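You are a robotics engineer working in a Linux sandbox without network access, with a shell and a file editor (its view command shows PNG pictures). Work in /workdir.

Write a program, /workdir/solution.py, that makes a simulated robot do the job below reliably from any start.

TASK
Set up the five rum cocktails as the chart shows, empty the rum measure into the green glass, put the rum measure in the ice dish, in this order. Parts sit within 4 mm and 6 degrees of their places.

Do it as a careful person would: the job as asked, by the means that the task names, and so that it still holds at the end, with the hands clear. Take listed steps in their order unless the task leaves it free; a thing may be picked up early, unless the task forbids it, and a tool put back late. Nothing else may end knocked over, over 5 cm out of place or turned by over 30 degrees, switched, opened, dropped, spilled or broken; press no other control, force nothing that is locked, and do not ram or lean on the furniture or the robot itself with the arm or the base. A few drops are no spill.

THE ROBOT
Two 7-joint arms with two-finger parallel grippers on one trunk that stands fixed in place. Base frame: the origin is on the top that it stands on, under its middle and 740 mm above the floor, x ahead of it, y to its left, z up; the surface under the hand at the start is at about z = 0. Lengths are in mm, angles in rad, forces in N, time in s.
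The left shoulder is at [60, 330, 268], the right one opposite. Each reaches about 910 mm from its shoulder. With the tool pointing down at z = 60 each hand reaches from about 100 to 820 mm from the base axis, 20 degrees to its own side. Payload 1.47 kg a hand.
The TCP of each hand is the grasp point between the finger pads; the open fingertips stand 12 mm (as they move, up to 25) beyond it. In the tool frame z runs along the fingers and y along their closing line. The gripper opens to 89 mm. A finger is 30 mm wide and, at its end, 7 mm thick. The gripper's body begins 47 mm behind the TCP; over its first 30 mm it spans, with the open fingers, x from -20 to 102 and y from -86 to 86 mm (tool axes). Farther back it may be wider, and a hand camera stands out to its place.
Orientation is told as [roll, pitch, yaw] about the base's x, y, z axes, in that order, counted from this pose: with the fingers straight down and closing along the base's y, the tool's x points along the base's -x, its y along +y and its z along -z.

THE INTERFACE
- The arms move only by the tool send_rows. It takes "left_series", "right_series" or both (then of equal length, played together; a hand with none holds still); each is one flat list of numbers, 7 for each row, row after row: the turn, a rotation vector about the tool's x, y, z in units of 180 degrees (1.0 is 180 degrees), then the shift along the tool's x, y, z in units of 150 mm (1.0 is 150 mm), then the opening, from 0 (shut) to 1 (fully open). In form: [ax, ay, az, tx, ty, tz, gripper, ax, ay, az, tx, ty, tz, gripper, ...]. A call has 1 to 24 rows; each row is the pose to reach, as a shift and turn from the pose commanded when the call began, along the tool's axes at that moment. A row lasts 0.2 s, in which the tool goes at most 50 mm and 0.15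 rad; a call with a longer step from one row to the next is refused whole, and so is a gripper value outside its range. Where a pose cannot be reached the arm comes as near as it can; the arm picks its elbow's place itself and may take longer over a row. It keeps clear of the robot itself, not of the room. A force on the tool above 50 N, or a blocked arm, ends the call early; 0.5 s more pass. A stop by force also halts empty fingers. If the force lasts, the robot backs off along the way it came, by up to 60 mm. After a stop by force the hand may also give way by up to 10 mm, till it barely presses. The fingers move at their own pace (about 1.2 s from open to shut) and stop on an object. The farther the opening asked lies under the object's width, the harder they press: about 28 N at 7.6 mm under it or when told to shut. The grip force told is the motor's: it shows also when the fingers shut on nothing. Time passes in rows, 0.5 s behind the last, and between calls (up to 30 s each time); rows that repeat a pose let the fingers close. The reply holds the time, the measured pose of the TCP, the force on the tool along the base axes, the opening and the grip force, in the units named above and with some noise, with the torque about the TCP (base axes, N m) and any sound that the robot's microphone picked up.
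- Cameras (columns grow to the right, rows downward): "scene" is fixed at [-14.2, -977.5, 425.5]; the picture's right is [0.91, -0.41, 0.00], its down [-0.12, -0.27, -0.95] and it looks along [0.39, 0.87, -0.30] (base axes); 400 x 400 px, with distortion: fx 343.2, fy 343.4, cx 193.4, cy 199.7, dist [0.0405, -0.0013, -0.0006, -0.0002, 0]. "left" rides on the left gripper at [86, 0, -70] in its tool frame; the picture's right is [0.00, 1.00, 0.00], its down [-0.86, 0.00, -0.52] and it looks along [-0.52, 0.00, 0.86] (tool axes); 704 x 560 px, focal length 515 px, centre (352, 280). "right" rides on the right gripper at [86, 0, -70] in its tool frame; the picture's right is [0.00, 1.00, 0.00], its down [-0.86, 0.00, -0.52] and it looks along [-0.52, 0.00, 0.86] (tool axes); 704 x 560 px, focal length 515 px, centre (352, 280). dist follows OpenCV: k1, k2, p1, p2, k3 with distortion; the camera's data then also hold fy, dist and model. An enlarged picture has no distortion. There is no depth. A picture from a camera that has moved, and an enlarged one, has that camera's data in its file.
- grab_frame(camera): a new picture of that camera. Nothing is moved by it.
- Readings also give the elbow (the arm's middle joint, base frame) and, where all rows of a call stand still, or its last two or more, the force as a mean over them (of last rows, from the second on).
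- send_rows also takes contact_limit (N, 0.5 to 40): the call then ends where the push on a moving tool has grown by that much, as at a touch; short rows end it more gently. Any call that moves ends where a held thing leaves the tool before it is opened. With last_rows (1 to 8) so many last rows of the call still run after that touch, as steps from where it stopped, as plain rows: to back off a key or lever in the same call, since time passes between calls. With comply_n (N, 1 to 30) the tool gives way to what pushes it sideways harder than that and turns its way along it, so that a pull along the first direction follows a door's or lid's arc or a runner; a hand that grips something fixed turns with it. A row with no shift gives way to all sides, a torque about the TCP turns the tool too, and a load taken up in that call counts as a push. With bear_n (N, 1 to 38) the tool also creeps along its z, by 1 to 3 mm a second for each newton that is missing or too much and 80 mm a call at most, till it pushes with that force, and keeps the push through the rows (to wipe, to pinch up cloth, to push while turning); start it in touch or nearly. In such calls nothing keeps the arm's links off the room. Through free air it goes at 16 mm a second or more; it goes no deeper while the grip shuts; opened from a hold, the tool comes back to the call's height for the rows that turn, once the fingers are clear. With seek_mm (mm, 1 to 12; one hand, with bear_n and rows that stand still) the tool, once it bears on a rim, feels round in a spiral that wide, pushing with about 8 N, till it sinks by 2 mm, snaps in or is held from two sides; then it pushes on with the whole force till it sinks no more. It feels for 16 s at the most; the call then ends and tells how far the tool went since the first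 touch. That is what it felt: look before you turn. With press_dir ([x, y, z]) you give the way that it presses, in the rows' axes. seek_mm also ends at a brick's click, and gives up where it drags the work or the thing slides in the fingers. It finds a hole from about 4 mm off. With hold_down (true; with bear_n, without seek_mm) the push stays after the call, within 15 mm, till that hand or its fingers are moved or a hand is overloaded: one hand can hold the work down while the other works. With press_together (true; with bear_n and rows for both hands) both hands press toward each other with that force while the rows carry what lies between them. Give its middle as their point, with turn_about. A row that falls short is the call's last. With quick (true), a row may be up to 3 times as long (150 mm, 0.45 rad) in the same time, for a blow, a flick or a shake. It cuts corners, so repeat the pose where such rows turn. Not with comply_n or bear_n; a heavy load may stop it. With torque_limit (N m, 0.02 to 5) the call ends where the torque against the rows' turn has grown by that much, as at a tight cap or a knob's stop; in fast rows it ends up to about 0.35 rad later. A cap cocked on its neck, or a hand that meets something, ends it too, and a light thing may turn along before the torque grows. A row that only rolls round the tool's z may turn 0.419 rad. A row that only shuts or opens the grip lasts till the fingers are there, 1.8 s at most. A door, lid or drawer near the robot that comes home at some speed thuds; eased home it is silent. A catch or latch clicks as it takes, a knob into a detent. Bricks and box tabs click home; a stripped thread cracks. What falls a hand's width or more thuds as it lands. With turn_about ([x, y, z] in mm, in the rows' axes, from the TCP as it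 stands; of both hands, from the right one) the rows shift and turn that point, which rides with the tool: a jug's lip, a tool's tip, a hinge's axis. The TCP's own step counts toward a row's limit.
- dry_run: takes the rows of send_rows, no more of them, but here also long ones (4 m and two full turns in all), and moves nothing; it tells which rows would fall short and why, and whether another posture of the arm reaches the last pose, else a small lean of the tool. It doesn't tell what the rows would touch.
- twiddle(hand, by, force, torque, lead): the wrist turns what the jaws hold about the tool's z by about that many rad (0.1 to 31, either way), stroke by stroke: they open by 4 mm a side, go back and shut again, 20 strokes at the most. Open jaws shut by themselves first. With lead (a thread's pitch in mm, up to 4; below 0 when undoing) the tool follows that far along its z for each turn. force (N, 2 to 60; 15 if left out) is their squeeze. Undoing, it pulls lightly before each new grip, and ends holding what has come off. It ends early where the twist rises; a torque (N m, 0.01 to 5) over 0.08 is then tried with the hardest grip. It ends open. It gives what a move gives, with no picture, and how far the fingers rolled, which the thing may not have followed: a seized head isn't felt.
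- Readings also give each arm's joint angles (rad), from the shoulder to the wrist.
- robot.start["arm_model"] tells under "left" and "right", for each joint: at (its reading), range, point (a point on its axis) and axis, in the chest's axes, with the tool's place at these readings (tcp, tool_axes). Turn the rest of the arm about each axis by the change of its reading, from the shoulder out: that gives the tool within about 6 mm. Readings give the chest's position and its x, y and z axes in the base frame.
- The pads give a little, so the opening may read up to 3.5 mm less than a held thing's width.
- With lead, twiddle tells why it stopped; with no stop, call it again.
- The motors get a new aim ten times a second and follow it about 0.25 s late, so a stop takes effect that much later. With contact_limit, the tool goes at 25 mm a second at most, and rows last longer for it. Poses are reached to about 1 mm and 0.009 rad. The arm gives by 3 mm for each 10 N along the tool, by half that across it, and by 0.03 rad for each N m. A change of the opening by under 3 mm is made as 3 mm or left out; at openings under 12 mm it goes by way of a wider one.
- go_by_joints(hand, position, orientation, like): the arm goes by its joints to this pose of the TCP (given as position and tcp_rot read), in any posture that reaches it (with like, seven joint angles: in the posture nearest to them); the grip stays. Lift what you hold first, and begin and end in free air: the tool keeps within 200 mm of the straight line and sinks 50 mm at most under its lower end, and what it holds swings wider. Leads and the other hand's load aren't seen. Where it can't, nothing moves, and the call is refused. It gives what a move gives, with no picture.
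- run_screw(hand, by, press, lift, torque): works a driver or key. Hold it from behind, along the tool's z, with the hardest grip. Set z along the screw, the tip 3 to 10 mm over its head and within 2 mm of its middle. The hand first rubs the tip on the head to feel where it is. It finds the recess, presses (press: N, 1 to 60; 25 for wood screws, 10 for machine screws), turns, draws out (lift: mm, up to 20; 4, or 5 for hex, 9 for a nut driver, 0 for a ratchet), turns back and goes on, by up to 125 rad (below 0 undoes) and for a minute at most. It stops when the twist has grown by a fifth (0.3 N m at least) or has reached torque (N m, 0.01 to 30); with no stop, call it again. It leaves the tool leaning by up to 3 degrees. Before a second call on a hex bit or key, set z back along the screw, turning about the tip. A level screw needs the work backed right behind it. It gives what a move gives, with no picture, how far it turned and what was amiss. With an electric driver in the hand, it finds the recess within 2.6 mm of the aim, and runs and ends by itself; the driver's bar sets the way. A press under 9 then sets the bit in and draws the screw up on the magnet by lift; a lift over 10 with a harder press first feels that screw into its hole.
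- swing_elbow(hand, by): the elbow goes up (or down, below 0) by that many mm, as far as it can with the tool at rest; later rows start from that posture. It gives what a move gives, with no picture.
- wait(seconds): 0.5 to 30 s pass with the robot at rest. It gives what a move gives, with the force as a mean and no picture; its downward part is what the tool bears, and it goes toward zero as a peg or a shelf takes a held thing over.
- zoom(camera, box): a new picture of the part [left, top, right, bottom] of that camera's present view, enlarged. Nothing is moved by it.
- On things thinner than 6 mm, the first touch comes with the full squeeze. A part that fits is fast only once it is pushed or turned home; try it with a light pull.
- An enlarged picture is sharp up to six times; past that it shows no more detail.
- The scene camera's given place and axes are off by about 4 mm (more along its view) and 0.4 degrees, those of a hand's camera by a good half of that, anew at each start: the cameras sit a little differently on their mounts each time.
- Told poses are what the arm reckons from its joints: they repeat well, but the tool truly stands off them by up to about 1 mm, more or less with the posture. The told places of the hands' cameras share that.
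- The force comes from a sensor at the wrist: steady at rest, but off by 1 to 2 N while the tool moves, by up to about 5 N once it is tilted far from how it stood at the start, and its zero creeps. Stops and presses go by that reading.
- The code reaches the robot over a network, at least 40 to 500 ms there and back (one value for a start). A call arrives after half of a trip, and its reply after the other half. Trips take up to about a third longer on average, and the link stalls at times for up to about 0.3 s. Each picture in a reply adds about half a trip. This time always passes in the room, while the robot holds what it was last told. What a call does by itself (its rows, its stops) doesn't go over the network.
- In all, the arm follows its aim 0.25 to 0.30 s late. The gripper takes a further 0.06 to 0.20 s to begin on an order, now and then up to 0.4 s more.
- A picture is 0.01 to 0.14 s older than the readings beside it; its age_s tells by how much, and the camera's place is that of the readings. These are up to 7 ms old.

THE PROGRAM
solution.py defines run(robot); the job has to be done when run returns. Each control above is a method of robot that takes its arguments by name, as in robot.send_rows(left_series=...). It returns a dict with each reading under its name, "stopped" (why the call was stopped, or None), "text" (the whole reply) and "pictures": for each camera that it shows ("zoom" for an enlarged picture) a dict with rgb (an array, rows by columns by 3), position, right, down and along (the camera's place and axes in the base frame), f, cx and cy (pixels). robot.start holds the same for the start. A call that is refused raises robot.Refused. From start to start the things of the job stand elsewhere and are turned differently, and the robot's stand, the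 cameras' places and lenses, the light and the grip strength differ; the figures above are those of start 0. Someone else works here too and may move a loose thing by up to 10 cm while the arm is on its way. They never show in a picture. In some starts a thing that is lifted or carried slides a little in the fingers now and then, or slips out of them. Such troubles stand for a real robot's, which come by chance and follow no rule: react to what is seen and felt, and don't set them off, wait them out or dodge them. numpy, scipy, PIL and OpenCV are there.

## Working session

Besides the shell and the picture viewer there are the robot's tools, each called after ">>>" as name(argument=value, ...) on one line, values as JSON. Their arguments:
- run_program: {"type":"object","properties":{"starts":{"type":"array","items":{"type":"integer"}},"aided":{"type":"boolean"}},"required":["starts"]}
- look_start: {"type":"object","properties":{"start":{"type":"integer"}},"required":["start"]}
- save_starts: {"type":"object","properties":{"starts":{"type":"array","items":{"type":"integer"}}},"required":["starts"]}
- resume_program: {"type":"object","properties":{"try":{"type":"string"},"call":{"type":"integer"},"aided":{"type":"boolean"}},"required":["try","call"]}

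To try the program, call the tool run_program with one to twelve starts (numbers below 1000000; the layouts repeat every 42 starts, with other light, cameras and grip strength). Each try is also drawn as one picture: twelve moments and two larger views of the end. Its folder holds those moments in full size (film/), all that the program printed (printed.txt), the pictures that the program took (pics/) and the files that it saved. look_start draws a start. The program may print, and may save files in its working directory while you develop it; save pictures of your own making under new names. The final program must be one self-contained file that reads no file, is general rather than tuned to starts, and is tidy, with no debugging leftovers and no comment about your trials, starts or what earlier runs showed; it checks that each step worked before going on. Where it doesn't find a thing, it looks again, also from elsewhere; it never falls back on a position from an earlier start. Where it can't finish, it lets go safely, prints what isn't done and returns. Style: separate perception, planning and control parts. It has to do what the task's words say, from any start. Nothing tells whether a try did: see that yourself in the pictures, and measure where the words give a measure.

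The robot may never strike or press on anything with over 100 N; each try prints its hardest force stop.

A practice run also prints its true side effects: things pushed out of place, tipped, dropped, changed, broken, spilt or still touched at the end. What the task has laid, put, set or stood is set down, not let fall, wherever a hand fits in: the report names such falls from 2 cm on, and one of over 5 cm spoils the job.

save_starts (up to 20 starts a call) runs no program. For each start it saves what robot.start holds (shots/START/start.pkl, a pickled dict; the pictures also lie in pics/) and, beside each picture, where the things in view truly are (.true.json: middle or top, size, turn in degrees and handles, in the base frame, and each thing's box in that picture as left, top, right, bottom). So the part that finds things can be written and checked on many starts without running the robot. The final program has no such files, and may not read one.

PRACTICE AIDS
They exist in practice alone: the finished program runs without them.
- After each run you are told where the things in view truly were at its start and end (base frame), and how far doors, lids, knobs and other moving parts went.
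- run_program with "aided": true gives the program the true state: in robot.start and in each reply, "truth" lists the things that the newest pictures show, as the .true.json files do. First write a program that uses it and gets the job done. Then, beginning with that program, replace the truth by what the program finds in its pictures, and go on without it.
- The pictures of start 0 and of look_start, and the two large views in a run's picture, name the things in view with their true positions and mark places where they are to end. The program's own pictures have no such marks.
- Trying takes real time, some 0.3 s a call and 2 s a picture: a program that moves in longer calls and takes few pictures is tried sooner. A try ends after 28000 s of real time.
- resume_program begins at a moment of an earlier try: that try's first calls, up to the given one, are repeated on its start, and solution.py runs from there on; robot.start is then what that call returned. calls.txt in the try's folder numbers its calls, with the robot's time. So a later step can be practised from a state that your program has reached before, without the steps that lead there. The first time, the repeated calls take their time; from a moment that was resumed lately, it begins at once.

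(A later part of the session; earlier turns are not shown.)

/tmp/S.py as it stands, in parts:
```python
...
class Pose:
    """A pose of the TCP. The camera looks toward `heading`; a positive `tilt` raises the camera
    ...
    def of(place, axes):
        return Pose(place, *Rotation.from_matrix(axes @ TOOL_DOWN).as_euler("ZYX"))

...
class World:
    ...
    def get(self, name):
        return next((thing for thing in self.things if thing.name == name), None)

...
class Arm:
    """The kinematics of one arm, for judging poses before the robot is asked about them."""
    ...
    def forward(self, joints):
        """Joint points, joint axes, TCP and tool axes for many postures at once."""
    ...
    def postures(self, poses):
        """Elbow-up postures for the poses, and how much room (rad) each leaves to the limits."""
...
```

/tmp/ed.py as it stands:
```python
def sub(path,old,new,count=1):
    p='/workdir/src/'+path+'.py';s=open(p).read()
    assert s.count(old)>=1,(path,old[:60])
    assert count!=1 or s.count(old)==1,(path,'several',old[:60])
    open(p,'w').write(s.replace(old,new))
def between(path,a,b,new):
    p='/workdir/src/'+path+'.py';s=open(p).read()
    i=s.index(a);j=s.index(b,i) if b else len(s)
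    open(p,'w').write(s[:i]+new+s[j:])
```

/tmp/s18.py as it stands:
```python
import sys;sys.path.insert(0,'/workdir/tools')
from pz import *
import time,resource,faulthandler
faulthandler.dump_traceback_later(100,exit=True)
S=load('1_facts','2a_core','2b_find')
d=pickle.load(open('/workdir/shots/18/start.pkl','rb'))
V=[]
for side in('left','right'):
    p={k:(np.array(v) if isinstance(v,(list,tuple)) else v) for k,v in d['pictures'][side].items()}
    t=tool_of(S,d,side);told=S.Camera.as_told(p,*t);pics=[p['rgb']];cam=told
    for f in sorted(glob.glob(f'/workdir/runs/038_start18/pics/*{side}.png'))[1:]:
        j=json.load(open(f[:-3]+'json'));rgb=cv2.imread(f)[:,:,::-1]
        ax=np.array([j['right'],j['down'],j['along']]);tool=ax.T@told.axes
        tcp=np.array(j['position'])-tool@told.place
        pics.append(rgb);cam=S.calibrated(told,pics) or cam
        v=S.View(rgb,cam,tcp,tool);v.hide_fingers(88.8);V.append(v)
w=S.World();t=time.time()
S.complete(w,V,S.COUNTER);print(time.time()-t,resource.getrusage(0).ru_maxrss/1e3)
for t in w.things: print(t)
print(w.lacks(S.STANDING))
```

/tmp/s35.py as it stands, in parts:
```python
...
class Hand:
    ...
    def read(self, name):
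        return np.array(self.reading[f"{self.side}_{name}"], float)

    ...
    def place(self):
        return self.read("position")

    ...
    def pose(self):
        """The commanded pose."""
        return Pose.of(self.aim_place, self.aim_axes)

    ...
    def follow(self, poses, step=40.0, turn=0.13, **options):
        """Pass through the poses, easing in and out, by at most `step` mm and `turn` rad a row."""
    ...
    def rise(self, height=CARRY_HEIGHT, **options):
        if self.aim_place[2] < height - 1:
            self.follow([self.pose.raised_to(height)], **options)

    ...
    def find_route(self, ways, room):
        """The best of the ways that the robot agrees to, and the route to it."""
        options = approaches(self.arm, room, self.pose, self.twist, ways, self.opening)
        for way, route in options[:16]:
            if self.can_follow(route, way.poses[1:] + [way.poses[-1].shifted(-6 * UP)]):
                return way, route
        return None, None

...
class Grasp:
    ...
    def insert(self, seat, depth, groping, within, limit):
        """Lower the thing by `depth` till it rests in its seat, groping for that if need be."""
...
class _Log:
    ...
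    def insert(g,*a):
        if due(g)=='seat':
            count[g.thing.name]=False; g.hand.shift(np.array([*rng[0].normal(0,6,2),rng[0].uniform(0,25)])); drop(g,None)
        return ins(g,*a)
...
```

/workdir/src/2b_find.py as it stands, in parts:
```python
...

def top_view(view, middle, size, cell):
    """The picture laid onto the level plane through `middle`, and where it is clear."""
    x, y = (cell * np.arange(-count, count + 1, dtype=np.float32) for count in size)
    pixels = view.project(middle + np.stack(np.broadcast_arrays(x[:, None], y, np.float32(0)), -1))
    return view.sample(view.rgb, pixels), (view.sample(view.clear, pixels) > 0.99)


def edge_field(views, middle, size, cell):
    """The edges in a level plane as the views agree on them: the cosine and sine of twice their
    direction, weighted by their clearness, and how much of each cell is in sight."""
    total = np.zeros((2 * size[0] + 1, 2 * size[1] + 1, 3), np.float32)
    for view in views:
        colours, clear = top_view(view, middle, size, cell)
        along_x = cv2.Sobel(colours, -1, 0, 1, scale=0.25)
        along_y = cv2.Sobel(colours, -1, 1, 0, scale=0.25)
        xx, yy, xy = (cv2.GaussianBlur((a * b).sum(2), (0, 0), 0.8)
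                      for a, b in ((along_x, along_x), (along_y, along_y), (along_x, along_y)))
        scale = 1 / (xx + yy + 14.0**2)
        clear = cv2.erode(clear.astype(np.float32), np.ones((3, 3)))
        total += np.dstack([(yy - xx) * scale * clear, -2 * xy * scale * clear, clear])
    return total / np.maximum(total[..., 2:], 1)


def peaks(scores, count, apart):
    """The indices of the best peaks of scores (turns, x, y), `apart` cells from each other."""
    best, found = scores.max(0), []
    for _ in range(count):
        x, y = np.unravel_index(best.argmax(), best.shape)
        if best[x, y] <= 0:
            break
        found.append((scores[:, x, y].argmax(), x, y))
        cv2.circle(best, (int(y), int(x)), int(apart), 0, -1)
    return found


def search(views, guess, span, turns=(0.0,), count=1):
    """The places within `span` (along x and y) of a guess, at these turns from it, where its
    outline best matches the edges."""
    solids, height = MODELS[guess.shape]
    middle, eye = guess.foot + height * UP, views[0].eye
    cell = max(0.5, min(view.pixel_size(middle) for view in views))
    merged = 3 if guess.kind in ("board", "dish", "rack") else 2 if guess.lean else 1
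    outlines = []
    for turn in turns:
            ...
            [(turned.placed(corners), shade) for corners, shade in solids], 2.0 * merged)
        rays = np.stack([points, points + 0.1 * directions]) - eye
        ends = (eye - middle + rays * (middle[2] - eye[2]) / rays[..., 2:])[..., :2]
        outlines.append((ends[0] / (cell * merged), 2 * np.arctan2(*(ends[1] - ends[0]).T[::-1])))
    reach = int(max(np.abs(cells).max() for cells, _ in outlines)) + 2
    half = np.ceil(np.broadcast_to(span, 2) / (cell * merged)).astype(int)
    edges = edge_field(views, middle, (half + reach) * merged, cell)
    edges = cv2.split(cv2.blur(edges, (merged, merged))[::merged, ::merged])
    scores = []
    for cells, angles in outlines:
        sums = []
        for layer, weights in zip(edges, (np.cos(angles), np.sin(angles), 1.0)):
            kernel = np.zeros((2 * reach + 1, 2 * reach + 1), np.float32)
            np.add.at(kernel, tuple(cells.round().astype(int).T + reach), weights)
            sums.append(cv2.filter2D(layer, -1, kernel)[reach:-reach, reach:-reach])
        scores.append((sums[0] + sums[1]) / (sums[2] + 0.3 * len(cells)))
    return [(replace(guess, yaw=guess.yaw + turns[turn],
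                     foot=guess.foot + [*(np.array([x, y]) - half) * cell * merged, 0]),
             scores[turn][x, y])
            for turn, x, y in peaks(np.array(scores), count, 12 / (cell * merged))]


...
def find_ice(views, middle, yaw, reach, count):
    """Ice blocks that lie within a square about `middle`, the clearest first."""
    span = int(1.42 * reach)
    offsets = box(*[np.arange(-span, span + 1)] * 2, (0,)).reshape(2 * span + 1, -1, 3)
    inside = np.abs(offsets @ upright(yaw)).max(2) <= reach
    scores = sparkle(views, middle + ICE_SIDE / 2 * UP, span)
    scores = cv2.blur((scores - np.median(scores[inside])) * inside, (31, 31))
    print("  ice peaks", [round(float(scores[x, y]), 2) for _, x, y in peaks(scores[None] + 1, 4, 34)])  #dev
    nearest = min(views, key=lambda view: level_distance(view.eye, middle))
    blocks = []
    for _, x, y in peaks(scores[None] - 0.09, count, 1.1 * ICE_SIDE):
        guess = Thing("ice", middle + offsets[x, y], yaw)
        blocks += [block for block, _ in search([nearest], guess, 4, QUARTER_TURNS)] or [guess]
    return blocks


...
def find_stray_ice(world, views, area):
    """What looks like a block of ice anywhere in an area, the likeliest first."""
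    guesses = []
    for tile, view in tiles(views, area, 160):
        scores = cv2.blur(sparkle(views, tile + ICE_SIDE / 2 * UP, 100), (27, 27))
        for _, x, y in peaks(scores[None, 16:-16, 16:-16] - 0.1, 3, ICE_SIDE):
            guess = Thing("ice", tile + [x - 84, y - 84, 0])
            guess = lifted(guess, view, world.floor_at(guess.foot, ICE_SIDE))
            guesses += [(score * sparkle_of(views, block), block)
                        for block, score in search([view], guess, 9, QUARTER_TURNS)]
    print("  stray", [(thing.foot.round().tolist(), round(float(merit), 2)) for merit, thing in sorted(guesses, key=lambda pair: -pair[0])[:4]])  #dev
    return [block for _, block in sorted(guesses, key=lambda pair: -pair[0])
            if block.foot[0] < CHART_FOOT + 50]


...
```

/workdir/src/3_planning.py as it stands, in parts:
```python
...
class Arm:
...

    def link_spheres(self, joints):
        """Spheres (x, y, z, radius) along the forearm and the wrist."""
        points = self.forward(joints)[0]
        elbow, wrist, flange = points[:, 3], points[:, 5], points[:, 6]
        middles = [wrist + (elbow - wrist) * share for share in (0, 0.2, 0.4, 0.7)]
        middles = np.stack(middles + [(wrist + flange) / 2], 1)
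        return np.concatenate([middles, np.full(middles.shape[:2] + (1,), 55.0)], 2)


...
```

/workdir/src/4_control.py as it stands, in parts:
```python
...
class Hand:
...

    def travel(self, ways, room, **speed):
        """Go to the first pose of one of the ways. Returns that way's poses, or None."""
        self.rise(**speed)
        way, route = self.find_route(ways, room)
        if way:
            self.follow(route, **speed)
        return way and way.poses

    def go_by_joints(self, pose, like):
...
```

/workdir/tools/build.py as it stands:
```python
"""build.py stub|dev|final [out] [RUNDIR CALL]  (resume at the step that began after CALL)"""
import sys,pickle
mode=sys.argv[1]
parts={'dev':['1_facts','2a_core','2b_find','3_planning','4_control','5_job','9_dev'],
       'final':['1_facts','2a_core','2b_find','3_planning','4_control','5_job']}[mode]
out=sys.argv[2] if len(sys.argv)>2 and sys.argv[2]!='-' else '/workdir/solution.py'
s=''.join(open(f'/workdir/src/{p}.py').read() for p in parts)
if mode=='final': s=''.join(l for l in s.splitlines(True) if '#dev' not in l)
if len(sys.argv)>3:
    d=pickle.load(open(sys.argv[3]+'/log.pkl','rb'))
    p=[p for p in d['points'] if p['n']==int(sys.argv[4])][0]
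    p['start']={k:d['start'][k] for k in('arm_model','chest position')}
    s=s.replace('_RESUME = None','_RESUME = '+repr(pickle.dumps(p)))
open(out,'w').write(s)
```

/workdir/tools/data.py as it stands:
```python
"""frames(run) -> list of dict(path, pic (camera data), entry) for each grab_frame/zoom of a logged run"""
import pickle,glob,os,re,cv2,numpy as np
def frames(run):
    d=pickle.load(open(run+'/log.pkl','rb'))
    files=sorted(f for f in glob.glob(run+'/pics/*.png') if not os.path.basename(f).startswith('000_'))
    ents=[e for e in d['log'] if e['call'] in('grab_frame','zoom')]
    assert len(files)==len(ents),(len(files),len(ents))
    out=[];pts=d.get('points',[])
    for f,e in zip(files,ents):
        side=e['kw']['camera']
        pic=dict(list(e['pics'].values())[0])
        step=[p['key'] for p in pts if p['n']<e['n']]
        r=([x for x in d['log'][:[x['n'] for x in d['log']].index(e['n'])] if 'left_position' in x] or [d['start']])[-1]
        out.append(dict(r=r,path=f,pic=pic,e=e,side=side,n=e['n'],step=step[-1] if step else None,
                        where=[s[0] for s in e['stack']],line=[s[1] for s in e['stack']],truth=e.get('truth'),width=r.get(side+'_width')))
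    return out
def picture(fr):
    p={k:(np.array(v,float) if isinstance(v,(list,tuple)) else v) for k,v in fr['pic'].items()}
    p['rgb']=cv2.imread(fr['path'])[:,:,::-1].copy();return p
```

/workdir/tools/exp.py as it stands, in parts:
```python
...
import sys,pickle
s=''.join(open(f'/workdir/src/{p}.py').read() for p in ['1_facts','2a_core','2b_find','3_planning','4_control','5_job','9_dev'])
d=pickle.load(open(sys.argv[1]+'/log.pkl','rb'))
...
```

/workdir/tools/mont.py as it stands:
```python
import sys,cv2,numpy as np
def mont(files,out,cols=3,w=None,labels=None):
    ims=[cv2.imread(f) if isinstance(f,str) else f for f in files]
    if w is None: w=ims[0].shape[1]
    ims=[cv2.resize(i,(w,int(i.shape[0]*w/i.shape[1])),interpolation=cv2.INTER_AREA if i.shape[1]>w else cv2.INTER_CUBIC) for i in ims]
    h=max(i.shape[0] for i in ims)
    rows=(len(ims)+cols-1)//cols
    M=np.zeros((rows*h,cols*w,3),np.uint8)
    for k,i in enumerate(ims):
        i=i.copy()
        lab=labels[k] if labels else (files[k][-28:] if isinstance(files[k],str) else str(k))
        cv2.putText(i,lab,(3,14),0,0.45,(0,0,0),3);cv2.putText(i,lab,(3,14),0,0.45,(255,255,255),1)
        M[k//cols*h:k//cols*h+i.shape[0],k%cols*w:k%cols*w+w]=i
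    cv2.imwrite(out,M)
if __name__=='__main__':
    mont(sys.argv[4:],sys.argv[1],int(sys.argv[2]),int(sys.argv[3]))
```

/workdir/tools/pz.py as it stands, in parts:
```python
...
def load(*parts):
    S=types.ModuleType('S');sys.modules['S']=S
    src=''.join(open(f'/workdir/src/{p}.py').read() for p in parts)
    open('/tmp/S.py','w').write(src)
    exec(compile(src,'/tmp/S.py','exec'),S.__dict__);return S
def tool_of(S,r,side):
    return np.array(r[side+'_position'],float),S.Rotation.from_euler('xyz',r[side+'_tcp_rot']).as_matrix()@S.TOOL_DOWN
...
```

```bash
cd /workdir && cat > /tmp/l3.py <<'EOF'
import sys;sys.path.insert(0,'/workdir/tools')
from pz import *
S=load('1_facts','2a_core','2b_find','3_planning')
run,side=sys.argv[1:3];a,b=map(int,sys.argv[3:5])
d=pickle.load(open(f'/workdir/runs/{run}/log.pkl','rb'))
arm=S.Arm(d['start']['arm_model'][side],np.array(d['start']['chest position']))
last=None
for e in d['log'][a-1:b]:
    if e['call'] in('send_rows','go_by_joints','swing_elbow') and (side+'_series' in e['kw'] or e['kw'].get('hand')==side):
        j=np.array([e[side+'_joint angles']]);pts=arm.forward(j)[0];pose=S.Pose.of(*tool_of(S,e,side));pj=arm.postures([pose])[0];pp=arm.forward(pj)[0]
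        if last is None or np.abs(j-last).max()>0.15 or e['call']=='swing_elbow':
            print(e['n'],'/'.join(x for x,_ in e['stack'][-6:-1])[-40:],pose.place.round(),pose.angles,j[0],'elb',pts[0,3].round(),'plan',round(pp[0,3,2]),pj[0,[2,4,5]]);last=j
EOF
python3 /tmp/l3.py 038_start19 right 450 486; echo; grep -n "== add_rum" runs/038_start29/log.txt; python3 /tmp/l3.py 038_start29 left 440 520
```

```text
451 attempt/add_rum/take/grip/set_opening [ 352. -298.  190.] [2.08 0.   0.  ] [-0.09 -0.59  0.19  2.68  0.12  1.05  1.06] elb [ -59. -309.  540.] plan 542 [ 0.   -0.    1.05]
453 take/grip/go_on/travel/follow [490. 170. 187.] [2.89 0.95 0.01] [ 0.59  0.73  0.75  1.54 -1.49  1.42  2.05] elb [ 226. -176.  461.] plan 481 [-0.13 -1.04  1.06]
455 attempt/add_rum/take/grip/follow [492. 169.  88.] [2.89 0.95 0.01] [ 0.63  0.89  0.68  1.55 -1.6   1.37  2.2 ] elb [ 246. -154.  421.] plan 443 [-0.17 -1.09  0.95]
462 attempt/add_rum/take/rise/follow [494. 170. 188.] [2.89 0.95 0.01] [ 0.59  0.73  0.74  1.54 -1.49  1.41  2.05] elb [ 226. -175.  461.] plan 480 [-0.13 -1.04  1.05]
464 add_rum/pour/go_on/travel/follow [298. 105. 191.] [2.88 0.57 0.01] [ 0.24  0.29  1.14  2.05 -0.9   1.21  2.07] elb [ 149. -259.  543.] plan 552 [-0.02 -0.67  1.05]
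467 g/attempt/add_rum/pour/follow [298. 105. 131.] [2.88 0.57 0.01] [ 0.33  0.42  1.05  2.09 -1.06  1.18  2.21] elb [ 182. -240.  524.] plan 542 [-0.04 -0.73  0.92]
469 g/attempt/add_rum/pour/follow [304. 104. 124.] [ 2.88 -0.16  0.  ] [-0.12  0.69  1.28  2.   -0.6   1.04  1.7 ] elb [ 263. -304.  484.] plan 539 [0.01 0.18 0.91]
470 g/attempt/add_rum/pour/follow [323.  99. 135.] [ 2.88 -0.88  0.01] [-0.19  1.14  1.28  1.67 -0.24  1.35  1.36] elb [ 338. -331.  376.] plan 483 [0.07 0.66 1.52]
472 g/attempt/add_rum/pour/follow [298. 106. 131.] [2.88 0.56 0.  ] [ 0.34  0.41  1.04  2.09 -1.04  1.16  2.21] elb [ 179. -241.  526.] plan 542 [-0.04 -0.73  0.91]
476 add_rum/bring/go_on/travel/follow [369. 260. 188.] [-2.42  0.56  0.  ] [ 0.26  0.72  1.1   1.75 -1.28  0.83  1.19] elb [ 252. -231.  473.] plan 517 [-0.09 -0.45  0.42]
477 add_rum/bring/go_on/travel/follow [354. 414. 187.] [-1.31  0.94 -0.01] [ 0.4   1.46  1.44  1.2  -1.04  0.59 -0.47] elb [ 309. -169.  294.] plan 418 [0.22 0.95 0.56]
480 attempt/add_rum/bring/move_to/follow [358. 414.  73.] [-1.3   0.95  0.01] [ 0.43  1.64  1.36  1.14 -1.08  0.46 -0.57] elb [ 304. -161.  237.] plan 362 [0.29 1.07 0.46]
486 attempt/recover/put_back/rise/follow [352. 415. 179.] [-1.31  0.94 -0.01] [ 0.4   1.46  1.42  1.2  -1.04  0.58 -0.47] elb [ 309. -168.  292.] plan 416 [0.23 0.96 0.54]

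159:[444] == add_rum
440 garnish/insert/lower/shift/follow [364.  29. 152.] [ 2.16  0.   -0.  ] [ 0.63 -0.04  0.15  2.32  0.    0.86 -0.21] elb [ 88. 300. 563.] plan 563 [ 0.   -0.01  0.86]
451 take/grip/go_on/travel/follow [317. 354. 191.] [-2.23  0.55 -0.  ] [-0.16 -1.14  0.5   3.04 -0.02  0.9   1.06] elb [-180.  266.  432.] plan 462 [ 0.13 -0.47  0.98]
452 take/grip/go_on/travel/follow [130. 581. 191.] [-0.26  0.95  0.  ] [-1.75 -0.59  1.05  2.65 -0.36  1.28  2.17] elb [130. 200. 527.] plan 564 [ 0.03 -0.7   1.53]
454 attempt/add_rum/take/grip/follow [129. 580.  91.] [-0.26  0.95  0.  ] [-2.25 -0.33  1.58  2.69 -0.51  1.08  2.51] elb [161. 288. 545.] plan 561 [ 0.   -0.77  1.26]
457 grip/close/lower/shift/follow [130. 580.  40.] [-0.26  0.95  0.  ] [-2.62 -0.5   1.99  2.68 -0.39  0.88  2.5 ] elb [221. 293. 516.] plan 545 [-0.03 -0.83  1.14]
461 attempt/add_rum/take/rise/follow [129. 579. 191.] [-0.26  0.95  0.  ] [-1.71 -0.57  1.02  2.65 -0.38  1.29  2.19] elb [123. 204. 530.] plan 564 [ 0.03 -0.69  1.53]
463 add_rum/pour/go_on/travel/follow [357. 517. 327.] [-1.    0.95  0.  ] [-1.38 -0.62  1.1   2.22 -0.4   1.42  1.82] elb [ 78. 173. 521.] plan 566 [ 0.03 -0.78  1.74]
464 add_rum/pour/go_on/travel/follow [370. 514. 335.] [-2.31  0.95  0.  ] [-0.53 -1.04  0.07  2.91 -0.58  0.42  0.79] elb [-134.  212.  460.] plan 455 [ 0.19 -0.35  0.38]
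465 add_rum/pour/go_on/travel/follow [371. 513. 335.] [2.61 0.95 0.  ] [ 0.43 -1.41 -1.03  2.53 -0.42  0.98 -0.78] elb [-180.  490.  341.] plan 547 [-0.11  0.93  1.35]
466 add_rum/pour/go_on/travel/follow [293. 450. 205.] [2.   0.6  0.24] [ 0.68 -1.36 -1.2   2.46 -0.52  1.57 -1.15] elb [-130.  545.  348.] plan 562 [-0.02  0.41  1.5 ]
469 g/attempt/add_rum/pour/follow [294. 450. 145.] [2.   0.6  0.24] [ 0.67 -1.38 -1.37  2.53 -0.65  1.48 -1.2 ] elb [-133.  547.  335.] plan 565 [-0.02  0.44  1.32]
471 g/attempt/add_rum/pour/follow [298. 447. 138.] [ 2.06 -0.09  0.49] [ 1.09 -0.88 -1.35  2.4  -0.65  1.62 -0.8 ] elb [  4. 547. 464.] plan 565 [ 0.   -0.05  1.32]
472 g/attempt/add_rum/pour/follow [312. 433. 149.] [ 1.95 -0.76  0.77] [ 1.94 -0.67 -1.91  2.08 -0.59  1.98 -0.44] elb [176. 495. 487.] plan 537 [-0.01 -0.3   1.74]
474 g/attempt/add_rum/pour/follow [294. 450. 145.] [2.   0.61 0.24] [ 0.66 -1.34 -1.37  2.53 -0.63  1.46 -1.22] elb [-133.  544.  345.] plan 566 [-0.02  0.44  1.32]
478 add_rum/bring/go_on/travel/follow [348. 580. 191.] [ 2.35  0.95 -0.  ] [ 0.53 -1.53 -1.46  2.36 -0.6   1.18 -1.2 ] elb [-167.  522.  286.] plan 560 [-0.    0.86  1.4 ]
481 attempt/add_rum/bring/move_to/follow [348. 579.  71.] [ 2.35  0.95 -0.  ] [ 0.54 -1.58 -1.76  2.37 -0.8   1.05 -1.33] elb [-166.  524.  254.] plan 533 [0.05 0.94 1.18]
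491 g/attempt/recover/rise/follow [347. 579. 190.] [ 2.35  0.95 -0.  ] [ 0.52 -1.52 -1.46  2.36 -0.59  1.18 -1.21] elb [-168.  521.  289.] plan 561 [-0.    0.86  1.4 ]
493 stand_clear/park/swing/travel/follow [347. 578. 330.] [ 2.36 -0.   -0.  ] [ 0.69 -0.81 -0.94  2.04 -0.63  1.63 -0.9 ] elb [-59. 484. 493.] plan 562 [ 0.   -0.    1.39]
494 g/attempt/stand_clear/park/swing [159. 700. 340.] [-1.8  -0.01  0.  ] [ 0.43 -1.13 -0.93  1.95 -0.87  1.93  0.87] elb [-150.  473.  423.] plan 563 [-0.    0.    1.42]
```

```bash
cd /workdir && cp -r src src_bak5 && cat /tmp/ed.py /tmp/res.sh && cat > /tmp/e1.py <<'EOF'
import sys;sys.path.insert(0,'/tmp')
from ed import *
f='/workdir/src/2b_find.py'
between(f,'def top_view(','def search(','''def top_view(view, middle, size, cell):
    """The picture laid onto the level plane through `middle` (rows along x), and where it is
    clear."""
    corner = middle - view.eye - cell * np.array([*size, 0])
    seen = view.axes @ np.column_stack([(0, cell, 0), (cell, 0, 0), corner])
    warp = np.vstack([view.camera.focal * seen[:2] + np.outer(view.camera.middle, seen[2]), seen[2]])
    colours, clear = (cv2.warpPerspective(image, warp, (2 * size[1] + 1, 2 * size[0] + 1),
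                                          flags=cv2.INTER_LINEAR | cv2.WARP_INVERSE_MAP)
                      for image in (view.rgb, view.clear))
    return colours, clear > 0.99


def edge_field(views, middle, size, cell):
    """The edges in a level plane as the views agree on them: the cosine and sine of twice their
    direction, weighted by their clearness, and how much of each cell is in sight."""
    total = np.zeros((2 * size[0] + 1, 2 * size[1] + 1, 3), np.float32)
    for view in views:
        colours, clear = top_view(view, middle, size, cell)
        clear = cv2.erode(clear.astype(np.uint8), np.ones((3, 3)))
        left, top, width, height = cv2.boundingRect(clear)
        part = np.s_[max(top - 3, 0):top + height + 3, max(left - 3, 0):left + width + 3]
        along_x = cv2.Sobel(colours[part], -1, 0, 1, scale=0.25)
        along_y = cv2.Sobel(colours[part], -1, 1, 0, scale=0.25)
        xx, yy, xy = (cv2.GaussianBlur((a * b).sum(2), (0, 0), 0.8)
                      for a, b in ((along_x, along_x), (along_y, along_y), (along_x, along_y)))
        scale = clear[part] / (xx + yy + 14.0**2)
        total[part] += np.dstack([(yy - xx) * scale, -2 * xy * scale, clear[part]])
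    total /= np.maximum(total[..., 2:], 1)
    return total


def peaks(scores, count, apart):
    """The indices of the best peaks above 0, `apart` cells from each other."""
    left, found = scores.copy(), []
    for _ in range(count):
        x, y = np.unravel_index(left.argmax(), left.shape)
        if left[x, y] <= 0:
            break
        found.append((x, y))
        cv2.circle(left, (int(y), int(x)), int(apart), 0, -1)
    return found


''')
sub(f,'''    scores = []
    for cells, angles in outlines:
        sums = []''','''    best, best_turn = np.zeros((2, *2 * half + 1))
    for turn, (cells, angles) in zip(turns, outlines):
        sums = []''')
sub(f,'''        scores.append((sums[0] + sums[1]) / (sums[2] + 0.3 * len(cells)))
    return [(replace(guess, yaw=guess.yaw + turns[turn],
                     foot=guess.foot + [*(np.array([x, y]) - half) * cell * merged, 0]),
             scores[turn][x, y])
            for turn, x, y in peaks(np.array(scores), count, 12 / (cell * merged))]
''','''        scores = (sums[0] + sums[1]) / (sums[2] + 0.3 * len(cells))
        best, best_turn = np.maximum(best, scores), np.where(scores > best, turn, best_turn)
    return [(replace(guess, yaw=guess.yaw + best_turn[peak],
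                     foot=guess.foot + [*(peak - half) * cell * merged, 0]), best[peak])
            for peak in peaks(best, count, 12 / (cell * merged))]
''')
sub(f,'for _, x, y in peaks(scores[None] + 1, 4, 34)','for x, y in peaks(scores + 1, 4, 34)')
sub(f,'for _, x, y in peaks(scores[None] - 0.09,','for x, y in peaks(scores - 0.09,')
sub(f,'for _, x, y in peaks(scores[None, 16:-16, 16:-16] - 0.1,','for x, y in peaks(scores[16:-16, 16:-16] - 0.1,')
EOF
python3 /tmp/e1.py; grep -n "def top_view\|def search" src/2b_find.py; python3 /tmp/s18.py 2>&1 | cut -c1-110 | tail -42
```

```text
def sub(path,old,new,count=1):
    p='/workdir/src/'+path+'.py';s=open(p).read()
    assert s.count(old)>=1,(path,old[:60])
    assert count!=1 or s.count(old)==1,(path,'several',old[:60])
    open(p,'w').write(s.replace(old,new))
def between(path,a,b,new):
    p='/workdir/src/'+path+'.py';s=open(p).read()
    i=s.index(a);j=s.index(b,i) if b else len(s)
    open(p,'w').write(s[:i]+new+s[j:])
# res.sh RUN CALL DROPS ONLY
cd /workdir && python3 tools/build.py dev - runs/$1 $2 && sed -i "s/^_DROPS = None/_DROPS = $3/; s/^_ONLY = None/_ONLY = $4/" solution.py
67:def top_view(view, middle, size, cell):
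102:def search(views, guess, span, turns=(0.0,), count=1):
cand board [222.62 116.77] 0.82 True
cand board [209.91  25.65] 0.67 False
cand board [235.49 207.88] 0.66 False
cand board [197.27 120.32] 0.41 False
cand dish [149.82 487.68] 0.86 True
cand dish [152.86 480.39] 0.48 False
cand dish [607.06 206.39] 0.42 True
cand dish [ 383.38 -864.53] 0.4 True
cand rack [ 432.75 -245.35] 0.74 True
cand rack [ 412.99 -242.17] 0.58 False
cand rack [ 446.05 -247.43] 0.55 False
cand rack [ 462.96 -250.15] 0.37 False
cand glass [389.33 -10.67] 0.92 True
cand glass [368.97 241.87] 0.87 True
cand glass [443.37 405.73] 0.87 True
cand glass [465.89 218.33] 0.85 True
cand glass [489.81 -56.3 ] 0.82 True
colours ['green', 'blue', 'orange', 'yellow', 'red'] [[69, 0, 0, 1, 0], [0, 0, 64, 1, 3], [0, 1, 0, 0, 1], [0,
cand measure [480.42 302.32] 0.63 True
  ice peaks [0.53, 0.53, 0.46, 0.09]
20.949129581451416 682.656
Thing(kind='board', foot=array([222.62, 116.77,   0.  ]), yaw=np.float64(1.430414688256071), colour=None, serv
Thing(kind='dish', foot=array([149.82, 487.68,   0.  ]), yaw=np.float64(0.44214687623202564), colour=None, ser
Thing(kind='rack', foot=array([ 432.75, -245.35,    0.  ]), yaw=np.float64(1.4131030355465395), colour=None, s
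Thing(kind='glass', foot=array([389.33, -10.67,   0.  ]), yaw=np.float64(0.0), colour='green', served=False, l
Thing(kind='glass', foot=array([368.97, 241.87,   0.  ]), yaw=np.float64(0.0), colour='orange', served=False, 
Thing(kind='glass', foot=array([443.37, 405.73,   0.  ]), yaw=np.float64(0.0), colour='blue', served=False, le
Thing(kind='glass', foot=array([465.89, 218.33,   0.  ]), yaw=np.float64(0.0), colour='red', served=False, lea
Thing(kind='glass', foot=array([489.81, -56.3 ,   0.  ]), yaw=np.float64(0.0), colour='yellow', served=False, 
Thing(kind='measure', foot=array([480.42, 302.32,   0.  ]), yaw=np.float64(0.0), colour=None, served=False, le
Thing(kind='ice', foot=array([163.82, 527.64,   4.  ]), yaw=np.float64(0.44214687623202564), colour=None, serv
Thing(kind='ice', foot=array([133.86, 446.76,   4.  ]), yaw=np.float64(0.5468666313516855), colour=None, serve
Thing(kind='ice', foot=array([188.86, 473.68,   4.  ]), yaw=np.float64(0.33742712111236584), colour=None, serv
Thing(kind='orange', foot=array([ 499.91, -256.03,    5.  ]), yaw=np.float64(1.4131030355465395), colour=None,
Thing(kind='lemon', foot=array([ 466.33, -250.69,    5.  ]), yaw=np.float64(1.4131030355465395), colour=None, 
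Thing(kind='lime', foot=array([ 432.75, -245.35,    5.  ]), yaw=np.float64(1.4131030355465395), colour=None, s
Thing(kind='pineapple', foot=array([ 399.17, -240.01,    5.  ]), yaw=np.float64(1.4131030355465395), colour=No
Thing(kind='lime', foot=array([ 365.6 , -234.67,    5.  ]), yaw=np.float64(1.4131030355465395), colour=None, s
[]Traceback (most recent call last):
  File "/tmp/e1.py", line 4, in <module>
    between(f,'def top_view(','def search(','''def top_view(view, middle, size, cell):
    ~~~~~~~^^^^^^^^^^^^^^^^^^^^^^^^^^^^^^^^^^^^^^^^^^^^^^^^^^^^^^^^^^^^^^^^^^^^^^^^^^^
        """The picture laid onto the level plane through `middle` (rows along x), and where it is
        ^^^^^^^^^^^^^^^^^^^^^^^^^^^^^^^^^^^^^^^^^^^^^^^^^^^^^^^^^^^^^^^^^^^^^^^^^^^^^^^^^^^^^^^^^
    ...<40 lines>...
    
    
    ''')
    ^^^^
  File "/tmp/ed.py", line 7, in between
    p='/workdir/src/'+path+'.py';s=open(p).read()
                                   ~~~~^^^
FileNotFoundError: [Errno 2] No such file or directory: '/workdir/src//workdir/src/2b_find.py.py'
```

```bash
cd /workdir && sed -i "s#f='/workdir/src/2b_find.py'#f='2b_find'#" /tmp/e1.py && python3 /tmp/e1.py; python3 /tmp/s18.py 2>&1 | cut -c1-110 | head -24; python3 /tmp/s18.py 2>&1 | tail -18 | cut -c1-90 | grep -v "'glass'"
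```

```text
cand board [222.62 116.77] 0.82 True
cand board [209.91  25.65] 0.67 False
cand board [235.49 207.88] 0.66 False
cand board [197.27 120.32] 0.41 False
cand dish [149.82 487.68] 0.86 True
cand dish [152.86 480.39] 0.48 False
cand dish [607.06 206.39] 0.42 True
cand dish [ 383.38 -864.53] 0.4 True
cand rack [ 432.75 -245.35] 0.74 True
cand rack [ 412.99 -242.17] 0.58 False
cand rack [ 446.05 -247.43] 0.55 False
cand rack [ 462.96 -250.15] 0.37 False
cand glass [389.33 -10.67] 0.92 True
cand glass [368.97 241.87] 0.87 True
cand glass [443.37 405.73] 0.87 True
cand glass [465.89 218.33] 0.85 True
cand glass [489.81 -56.3 ] 0.82 True
colours ['green', 'blue', 'orange', 'yellow', 'red'] [[69, 0, 0, 1, 0], [0, 0, 64, 1, 3], [0, 1, 0, 0, 1], [0,
cand measure [480.42 302.32] 0.63 True
  ice peaks [0.53, 0.53, 0.46, 0.09]
12.965330600738525 317.94
Thing(kind='board', foot=array([222.62, 116.77,   0.  ]), yaw=np.float64(1.430414688256071), colour=None, serv
Thing(kind='dish', foot=array([149.82, 487.68,   0.  ]), yaw=np.float64(0.44214687623202564), colour=None, ser
Thing(kind='rack', foot=array([ 432.75, -245.35,    0.  ]), yaw=np.float64(1.4131030355465395), colour=None, s
Thing(kind='board', foot=array([222.62, 116.77,   0.  ]), yaw=np.float64(1.430414688256071
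Thing(kind='dish', foot=array([149.82, 487.68,   0.  ]), yaw=np.float64(0.4421468762320256
Thing(kind='rack', foot=array([ 432.75, -245.35,    0.  ]), yaw=np.float64(1.4131030355465
Thing(kind='measure', foot=array([480.42, 302.32,   0.  ]), yaw=np.float64(0.0), colour=No
Thing(kind='ice', foot=array([163.82, 527.64,   4.  ]), yaw=np.float64(0.44214687623202564
Thing(kind='ice', foot=array([133.86, 446.76,   4.  ]), yaw=np.float64(0.5468666313516855)
Thing(kind='ice', foot=array([188.86, 473.68,   4.  ]), yaw=np.float64(0.33742712111236584
Thing(kind='orange', foot=array([ 499.91, -256.03,    5.  ]), yaw=np.float64(1.41310303554
Thing(kind='lemon', foot=array([ 466.33, -250.69,    5.  ]), yaw=np.float64(1.413103035546
Thing(kind='lime', foot=array([ 432.75, -245.35,    5.  ]), yaw=np.float64(1.4131030355465
Thing(kind='pineapple', foot=array([ 399.17, -240.01,    5.  ]), yaw=np.float64(1.41310303
Thing(kind='lime', foot=array([ 365.6 , -234.67,    5.  ]), yaw=np.float64(1.4131030355465
[]
```

```bash
cd /workdir && cat > /tmp/e2.py <<'EOF'
import sys;sys.path.insert(0,'/tmp')
from ed import *
f='4_control'
sub(f,'''    def travel(self, ways, room, **speed):
        """Go to the first pose of one of the ways. Returns that way's poses, or None."""
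        self.rise(**speed)
        way, route = self.find_route(ways, room)
        if way:
            self.follow(route, **speed)
        return way and way.poses
''','''    def lift_elbow(self):
        """The plans count on a high elbow, but the arm lets it sag as the hand turns."""
        height = self.read("elbow")[2]
        sag = self.arm.elbow_height(self.pose) - height
        if sag > 40 and height < 480:
            self.reading = self.robot.swing_elbow(hand=self.side, by=float(sag))
            print("  ELBOW", round(height), round(sag), round(self.read("elbow")[2]), self.place - self.aim_place, self.reading["text"][:200])  #dev

    def travel(self, ways, room, **speed):
        """Go to the first pose of one of the ways. Returns that way's poses, or None."""
        self.rise(**speed)
        self.lift_elbow()
        way, route = self.find_route(ways, room)
        if way:
            self.follow(route, **speed)
            self.lift_elbow()
        return way and way.poses
''')
f='3_planning'
sub(f,'''    def link_spheres(self, joints):
        """Spheres (x, y, z, radius) along the forearm and the wrist."""
        points = self.forward(joints)[0]
        elbow, wrist, flange = points[:, 3], points[:, 5], points[:, 6]
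        middles = [wrist + (elbow - wrist) * share for share in (0, 0.2, 0.4, 0.7)]
        middles = np.stack(middles + [(wrist + flange) / 2], 1)
''','''    def elbow_height(self, pose):
        return self.forward(self.postures([pose])[0])[0][0, 3, 2]

    def link_spheres(self, joints):
        """Spheres (x, y, z, radius) along the forearm and the wrist."""
        points = self.forward(joints)[0]
        elbow, wrist, flange = points[:, 3], points[:, 5], points[:, 6]
        middles = [wrist + (elbow - wrist) * share for share in (0, 0.2, 0.4, 0.7)]
        middles = np.stack(middles + [(wrist + flange) / 2], 1)
''')
EOF
python3 /tmp/e2.py; bash /tmp/res.sh 038_start19 446 None None
```

```text
(no output)
```

>>> resume_program(try="038_start19", call=446, aided=true)

```text
start 19: the program ran to its end; ended at 774 s after 51 calls; force stops 0; side effects: none; picture: runs/039_start19/film.png
truly, at the start (base frame, mm): tasting board middle [327.0, -90.0, 11.0], turned -91.0 degrees; green glass middle [503.0, -419.0, 41.0], turned 90.0 degrees; lime wheel middle [363.0, -420.0, 27.0], turned -76.0 degrees; blue glass middle [398.0, 209.0, 41.0], turned 68.0 degrees; lime wheel middle [297.0, -437.0, 27.0], turned -76.0 degrees; orange wheel middle [429.0, -403.0, 33.0], turned -76.0 degrees; yellow glass middle [457.0, -160.0, 41.0], turned -140.0 degrees; pineapple wedge middle [330.0, -428.0, 27.0], turned -76.0 degrees; red glass middle [282.0, 241.0, 41.0], turned 3.0 degrees; lemon wheel middle [396.0, -411.0, 30.0], turned -76.0 degrees; rum measure middle [493.0, 169.0, 28.0], turned -4.0 degrees; recipe chart middle [643.0, 127.0, 133.0], turned -91.0 degrees
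truly, at the end (base frame, mm): tasting board middle [327.0, -90.0, 11.0], turned -91.0 degrees; green glass middle [340.0, 94.0, 54.0], turned -75.0 degrees; lime wheel middle [353.0, 71.0, 92.0], turned 120.0 degrees; blue glass middle [340.0, 2.0, 54.0], turned 57.0 degrees; lime wheel middle [354.0, -21.0, 92.0], turned 119.0 degrees; orange glass middle [340.0, -89.0, 54.0], turned 57.0 degrees; orange wheel middle [353.0, -112.0, 92.0], turned 120.0 degrees; yellow glass middle [339.0, -183.0, 54.0], turned -155.0 degrees; pineapple wedge middle [352.0, -206.0, 93.0], turned -61.0 degrees; red glass middle [338.0, -275.0, 54.0], turned -37.0 degrees; lemon wheel middle [352.0, -298.0, 92.0], turned -61.0 degrees; rum measure middle [356.0, 414.0, 32.0], turned 117.0 degrees; dish top [355.0, 414.0, 4.0], turned 113.0 degrees
[497] All done.
```

```bash
cd /workdir && cut -c1-330 runs/039_start19/log.txt; cat > /tmp/l4.py <<'EOF'
import sys,pickle,numpy as np
np.set_printoptions(precision=3,suppress=True,linewidth=170)
d=pickle.load(open(sys.argv[1]+'/log.pkl','rb'));L=d['log']
for i,e in enumerate(L):
    if e['call']=='swing_elbow':
        s=e['kw']['hand'];p=[x for x in L[:i] if s+'_position' in x][-1]
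        for x in (p,e): print(x['n'],x['call'],x.get('time'),x[s+'_position'],x[s+'_tcp_rot'],x[s+'_joint angles'],x[s+'_elbow'],x[s+'_width'],x['stopped'])
EOF
python3 /tmp/l4.py runs/039_start19
```

```text
[446] == add_rum
[450] plan right 0.95 1.72
[454]   loc measure [1.87 0.39 0.72] 0.0 s0.79 m0.22 v1.00
[456]   loc measure [-0.12 -0.15  1.38] 0.0 s0.78 m0.21 v0.96
[465]   loc green glass [0.67 0.1  0.98] 0.0 s0.57 m0.64 v0.84
[468]   rum 0.24
[473]   held [-0.02  0.    1.26] -0.5 s0.50
[473]   rum 0.05
[478]   ELBOW 296 124 412 [-0.71 -0.05 -2.1 ] time: 747.5
left_position: [160.6, 699.9, 340.0]
left_tcp_rot: [0.002, -0.002, -1.803]
left_contact_force: [-0.1, -0.4, 0.5]
left_moment: [0.05, 0.01, -0.01]
left_width: 88.9
left_finger_force: 0.0
le
[479]   held [0.02 0.   1.04] -0.4 s0.63
[480]   out of sight dish
[482]   loc dish [ 0.19  0.82 -0.69] -0.1 s0.79 m0.00 v0.45
[483]   held [0.02 0.   1.06] -0.4 s0.59
[487]   insert [0. 0. 0.] [ 0.21  0.42 -0.2 ] [ 0.8  0.8 -0.2]
[490]   loc measure [0.14 0.17 1.2 ] 0.0 s0.69 m0.39 v0.89
[490] == stand_clear
[492] DRY (row 6: the arm is stretched; short by 14.0 mm and 0.105 rad; no clear
[493] DRY (row 16: the arm is stretched; short by 2.0 mm and 0.087 rad; no clear
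[494] DRY (row 16: the arm is stretched; short by 2.0 mm and 0.087 rad; no clear
[497] All done.
real 116s {'send_rows': 85, 'dry_run': 6, 'grab_frame': 8, 'wait': 3, 'swing_elbow': 2, 'go_by_joints': 2}
477 send_rows 745.2 [354.3, 413.5, 186.7] [-0.002, 0.944, -1.309] [0.396, 1.447, 1.417, 1.199, -1.012, 0.579, -0.48] [309.0, -169.9, 296.1] 42.0 None
478 swing_elbow 747.5 [354.3, 413.3, 187.9] [-0.002, 0.944, -1.309] [0.805, 0.904, 0.482, 1.234, 0.679, 0.466, -1.374] [222.1, -125.9, 412.0] 42.0 None
```

```bash
cd /workdir && sed -i 's/self.reading\["text"\]\[:200\])  #dev/[l for l in self.reading["text"].split(chr(10)) if not l.startswith(("left_","right_","time","chest"))])  #dev/' src/4_control.py && bash /tmp/res.sh 038_start12 457 None None
```

```text
(no output)
```

>>> resume_program(try="038_start12", call=457, aided=true)

```text
start 12: the program ran to its end; ended at 854 s after 51 calls; force stops 0; side effects: none; picture: runs/040_start12/film.png
truly, at the start (base frame, mm): tasting board middle [273.0, -80.0, 11.0], turned -88.0 degrees; green glass middle [407.0, -181.0, 41.0], turned 66.0 degrees; ice block middle [303.0, 382.0, 20.0], turned -151.0 degrees; lime wheel middle [232.0, -456.0, 27.0], turned -64.0 degrees; blue glass middle [418.0, 160.0, 41.0], turned 163.0 degrees; ice block middle [256.0, 345.0, 20.0], turned -144.0 degrees; orange glass middle [437.0, -82.0, 41.0], turned -1.0 degrees; ice block middle [340.0, 335.0, 20.0], turned -137.0 degrees; orange wheel middle [293.0, -427.0, 33.0], turned -64.0 degrees; yellow glass middle [412.0, -440.0, 41.0], turned 5.0 degrees; red glass middle [430.0, 14.0, 41.0], turned 63.0 degrees; lemon wheel middle [263.0, -442.0, 30.0], turned -64.0 degrees; rum measure middle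 [467.0, 250.0, 28.0], turned 33.0 degrees; dish top [298.0, 340.0, 4.0], turned -142.0 degrees; leaflet middle [643.0, -291.0, 133.0], turned -84.0 degrees; recipe chart middle [659.0, 216.0, 133.0], turned -89.0 degrees
truly, at the end (base frame, mm): tasting board middle [273.0, -80.0, 11.0], turned -88.0 degrees; green glass middle [279.0, 104.0, 54.0], turned 96.0 degrees; ice block middle [281.0, 14.0, 43.0], turned 117.0 degrees; lime wheel middle [293.0, 81.0, 92.0], turned 122.0 degrees; blue glass middle [282.0, 13.0, 54.0], turned 162.0 degrees; ice block middle [286.0, -79.0, 43.0], turned 51.0 degrees; lime wheel middle [295.0, -10.0, 92.0], turned 122.0 degrees; orange glass middle [286.0, -79.0, 54.0], turned 14.0 degrees; orange wheel middle [300.0, -102.0, 92.0], turned 122.0 degrees; yellow glass middle [287.0, -171.0, 54.0], turned 50.0 degrees; pineapple wedge middle [301.0, -194.0, 93.0], turned -58.0 degrees; red glass middle [290.0, -263.0, 54.0], turned 33.0 degrees; lemon wheel middle [305.0, -286.0, 92.0], turned -58.0 degrees; rum measure middle [298.0, 340.0, 32.0], turned 168.0 degrees; dish top [298.0, 340.0, 4.0], turned -142.0 degrees; garnish rack middle [232.0, -456.0, 9.0], turned -64.0 degrees
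[508] All done.
```

```bash
cd /workdir && grep ELBOW runs/040_start12/log.txt | cut -c1-400; python3 /tmp/l4.py runs/040_start12;  python3 /tmp/l3.py 040_start12 right 1 60; cat /tmp/i1.py; cat tools/judge.py tools/sum.py
```

```text
[489]   ELBOW 296 146 438 [-2.79 -0.53  1.9 ] ['head pan, tilt: [-0.103, 1.031]']
488 send_rows 821.7 [294.7, 339.4, 190.4] [-0.003, 0.957, -0.785] [0.248, 1.468, 1.538, 1.325, -0.672, 0.953, -1.054] [330.0, -207.0, 296.0] 42.1 None
489 swing_elbow 823.9 [294.2, 339.1, 191.9] [0.007, 0.951, -0.773] [0.702, 0.803, 0.459, 1.321, 0.745, 0.981, -1.768] [230.8, -154.9, 438.0] 42.1 None
458 g/attempt/recover/rise/follow [ 308. -293.  190.] [ 2.13 -0.25  0.01] [-0.03 -0.63  0.    2.7   0.22  1.23  0.89] elb [ -70. -326.  535.] plan 535 [-0.03  0.2   1.23]
464 take/grip/go_on/travel/follow [463. 252. 191.] [ 3.14  0.95 -0.01] [ 0.75  0.74  0.62  1.46 -1.5   1.2   1.93] elb [ 208. -151.  454.] plan 468 [-0.16 -1.07  0.88]
466 attempt/add_rum/take/grip/follow [463. 251.  92.] [ 3.14  0.95 -0.01] [ 0.8   0.89  0.53  1.46 -1.61  1.15  2.08] elb [ 220. -128.  417.] plan 429 [-0.2  -1.14  0.79]
473 attempt/add_rum/take/rise/follow [467. 250. 191.] [ 3.14  0.95 -0.01] [ 0.74  0.74  0.62  1.46 -1.51  1.2   1.92] elb [ 209. -153.  455.] plan 468 [-0.16 -1.07  0.88]
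475 add_rum/pour/go_on/travel/follow [236. 114. 193.] [2.88 0.57 0.  ] [ 0.55  0.19  0.93  2.06 -0.77  1.21  2.11] elb [ 111. -249.  550.] plan 553 [-0.02 -0.63  1.12]
478 g/attempt/add_rum/pour/follow [236. 114. 133.] [ 2.88  0.57 -0.  ] [ 0.57  0.33  0.91  2.11 -0.92  1.16  2.26] elb [ 142. -228.  535.] plan 544 [-0.03 -0.68  0.99]
480 g/attempt/add_rum/pour/follow [241. 113. 125.] [ 2.88 -0.16  0.  ] [ 0.06  0.4   1.13  2.13 -0.26  0.88  1.58] elb [ 192. -275.  529.] plan 546 [0.01 0.21 0.87]
481 g/attempt/add_rum/pour/follow [260. 108. 137.] [ 2.88 -0.88  0.  ] [-0.15  0.9   1.18  1.88  0.02  1.18  1.25] elb [ 306. -318.  435.] plan 506 [0.06 0.73 1.42]
483 g/attempt/add_rum/pour/follow [236. 115. 133.] [2.89 0.56 0.  ] [ 0.6   0.32  0.88  2.1  -0.91  1.15  2.25] elb [ 139. -227.  536.] plan 544 [-0.03 -0.68  0.99]
487 add_rum/bring/go_on/travel/follow [368. 227. 190.] [-2.3   0.57 -0.  ] [ 0.18  0.53  1.01  1.91 -1.11  0.59  1.01] elb [ 222. -256.  506.] plan 532 [-0.06 -0.35  0.31]
488 add_rum/bring/go_on/travel/follow [295. 339. 190.] [-0.78  0.96 -0.  ] [ 0.25  1.47  1.54  1.32 -0.67  0.95 -1.05] elb [ 330. -208.  296.] plan 442 [0.16 0.97 1.08]
489 attempt/add_rum/bring/go_on/travel [294. 339. 192.] [-0.77  0.95  0.01] [ 0.7   0.8   0.46  1.32  0.74  0.98 -1.77] elb [ 231. -155.  437.] plan 443 [0.16 0.96 1.08]
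492 attempt/add_rum/bring/move_to/follow [294. 339.  71.] [-0.77  0.95  0.01] [ 0.7   1.01  0.48  1.32  0.75  0.85 -1.93] elb [ 253. -135.  384.] plan 393 [0.2  1.   0.96]
502 g/attempt/recover/rise/follow [298. 339. 191.] [-0.78  0.95  0.  ] [ 0.67  0.82  0.5   1.31  0.7   0.97 -1.75] elb [ 237. -157.  433.] plan 441 [0.16 0.95 1.09]
507 stand_clear/park/swing/travel/follow [ 370. -201.  330.] [-1.61  0.    0.  ] [ 0.16 -0.5   0.18  2.21  0.09  1.42 -1.22] elb [ -34. -336.  550.] plan 551 [-0.    0.    1.42]
508 g/attempt/stand_clear/park/swing [ 160. -701.  340.] [ 1.8  0.  -0. ] [ 0.43 -1.13 -0.92  1.96 -0.88  1.92  0.87] elb [-151. -473.  421.] plan 562 [-0.    0.    1.41]
import sys;sys.path.insert(0,'/workdir/tools')
from pz import *
from multiprocessing import Pool
S=load('1_facts','2a_core','2b_find');S.print=lambda *a:0
def cases():
    out=[]
    for run in sorted(glob.glob('/workdir/runs/033*')+glob.glob('/workdir/runs/038*')+glob.glob('/workdir/runs/039*')):
        F=open_run(S,run)
        for n,f in F.items():
            if 'check' in f['where'] and 'add_ice' in f['where']: out.append((run,n))
    return out
def job(a):
    F=open_run(S,a[0]);f=F[a[1]];v=f['view']()
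    t,foot,yaw=nearest_truth(f,['ice block']);g=nearest_truth(f,['glass'])[1]
    th=S.Thing('ice',g+S.GLASS_FLOOR*S.UP,0.3,served=True)
    fits=sorted(S.close_fits(v,th),key=lambda f:-f.support)
    e=[np.degrees(S.wrap(S.yaw_of(x.axes)-yaw,np.pi/2)) for x in fits]
    st=(v.eye-foot);ang=np.degrees(np.arccos(st[2]/np.linalg.norm(st)))
    im=crop(draw(v,S.MODELS['ice'][0],fits[0].origin,fits[0].axes,k=2),v,foot+15*S.UP,330,330,2)
    return f"{a[0][-11:]} {a[1]} ang {ang:.0f} d {np.linalg.norm(st):.0f} "+' '.join(f'{x:.1f}/{y.support:.2f}' for x,y in list(zip(e,fits))[:30:5]),im
if __name__=='__main__':
    with Pool(2) as P: R=P.map(job,cases())
    print(*[r[0] for r in R],sep='\n');grid([r[1] for r in R][:12],4,k=0.8)
"""judge.py RUNS...: last known truth of each thing from the log (aided runs), against the chart"""
import sys,pickle,numpy as np
w=lambda a,p:(a+p/2)%p-p/2
for run in sys.argv[1:]:
    d=pickle.load(open(run+'/log.pkl','rb'));T={};parts={}
    for e in d['log']:
        for x in e.get('truth') or []:
            if 'centre' not in x: continue
            if x['name'].endswith('glass') or x['name'] in('tasting board','ice dish','rum measure'): T[x['name']]=x
            elif 38<x['centre'][2]<100 and x['name']!='garnish rack':
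                G=[g for n,g in T.items() if n.endswith('glass') and np.hypot(*(np.array(g['centre'])-x['centre'])[:2])<33]
                if G: parts[G[0]['name'].split()[0],'ice' if 'ice' in x['name'] else 'fruit']=x
    if 'tasting board' not in T: continue
    b=T['tasting board'];o=[]
    for c,y in(('green',0),('blue',25),('orange',50)):
        x=parts.get((c,'ice'))
        o.append(f"{w(x['yaw']-b['yaw']-y,90):3.0f}/{np.hypot(*(np.array(x['centre'])-T[c+' glass']['centre'])[:2]):.1f}/{x['centre'][2]:.0f}" if x else '-')
    for c in('green','blue','orange','yellow','red'):
        x=parts.get((c,'fruit'))
        if x:
            a=np.radians(b['yaw']+30);e=np.array(x['centre'])[:2]-T[c+' glass']['centre'][:2]-27.5*np.array([np.cos(a),np.sin(a)])
        o.append(f"{w(x['yaw']-b['yaw']-30,180):2.0f}/{np.hypot(*e):.1f}" if x else '-')
    print(run.split('/')[-1].ljust(12),*o)
"""sum.py RUNPREFIX: compact account of troubles and oddities"""
import sys,glob,re
for r in sorted(glob.glob(f'/workdir/runs/{sys.argv[1]}*')):
    L=open(r+'/log.txt').read().splitlines();step='';out=[]
    for l in L:
        m=re.match(r'\[(\d+)\] +(.*)',l)
        if not m:
            if l.startswith('EXC'): out.append(l[:300])
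            continue
        n,t=m.groups()
        if t.startswith('=='): step=t[3:]
        if re.match('Trouble|DROP|SLID|BUMP|TURN|missed|no touch|touched|REFUSED|park ref|out of sight|SOUND .*(crack|break)|All done|Not done',t):
            e=f"{n}({step[-11:]}) {t.replace('Trouble: ','T:')[:48]}"
            if not out or out[-1].split(') ',1)[-1]!=e.split(') ',1)[-1]: out.append(e)
    print(r.split('/')[-1],'; '.join(out)[:int(sys.argv[2]) if len(sys.argv)>2 else 1200])
```

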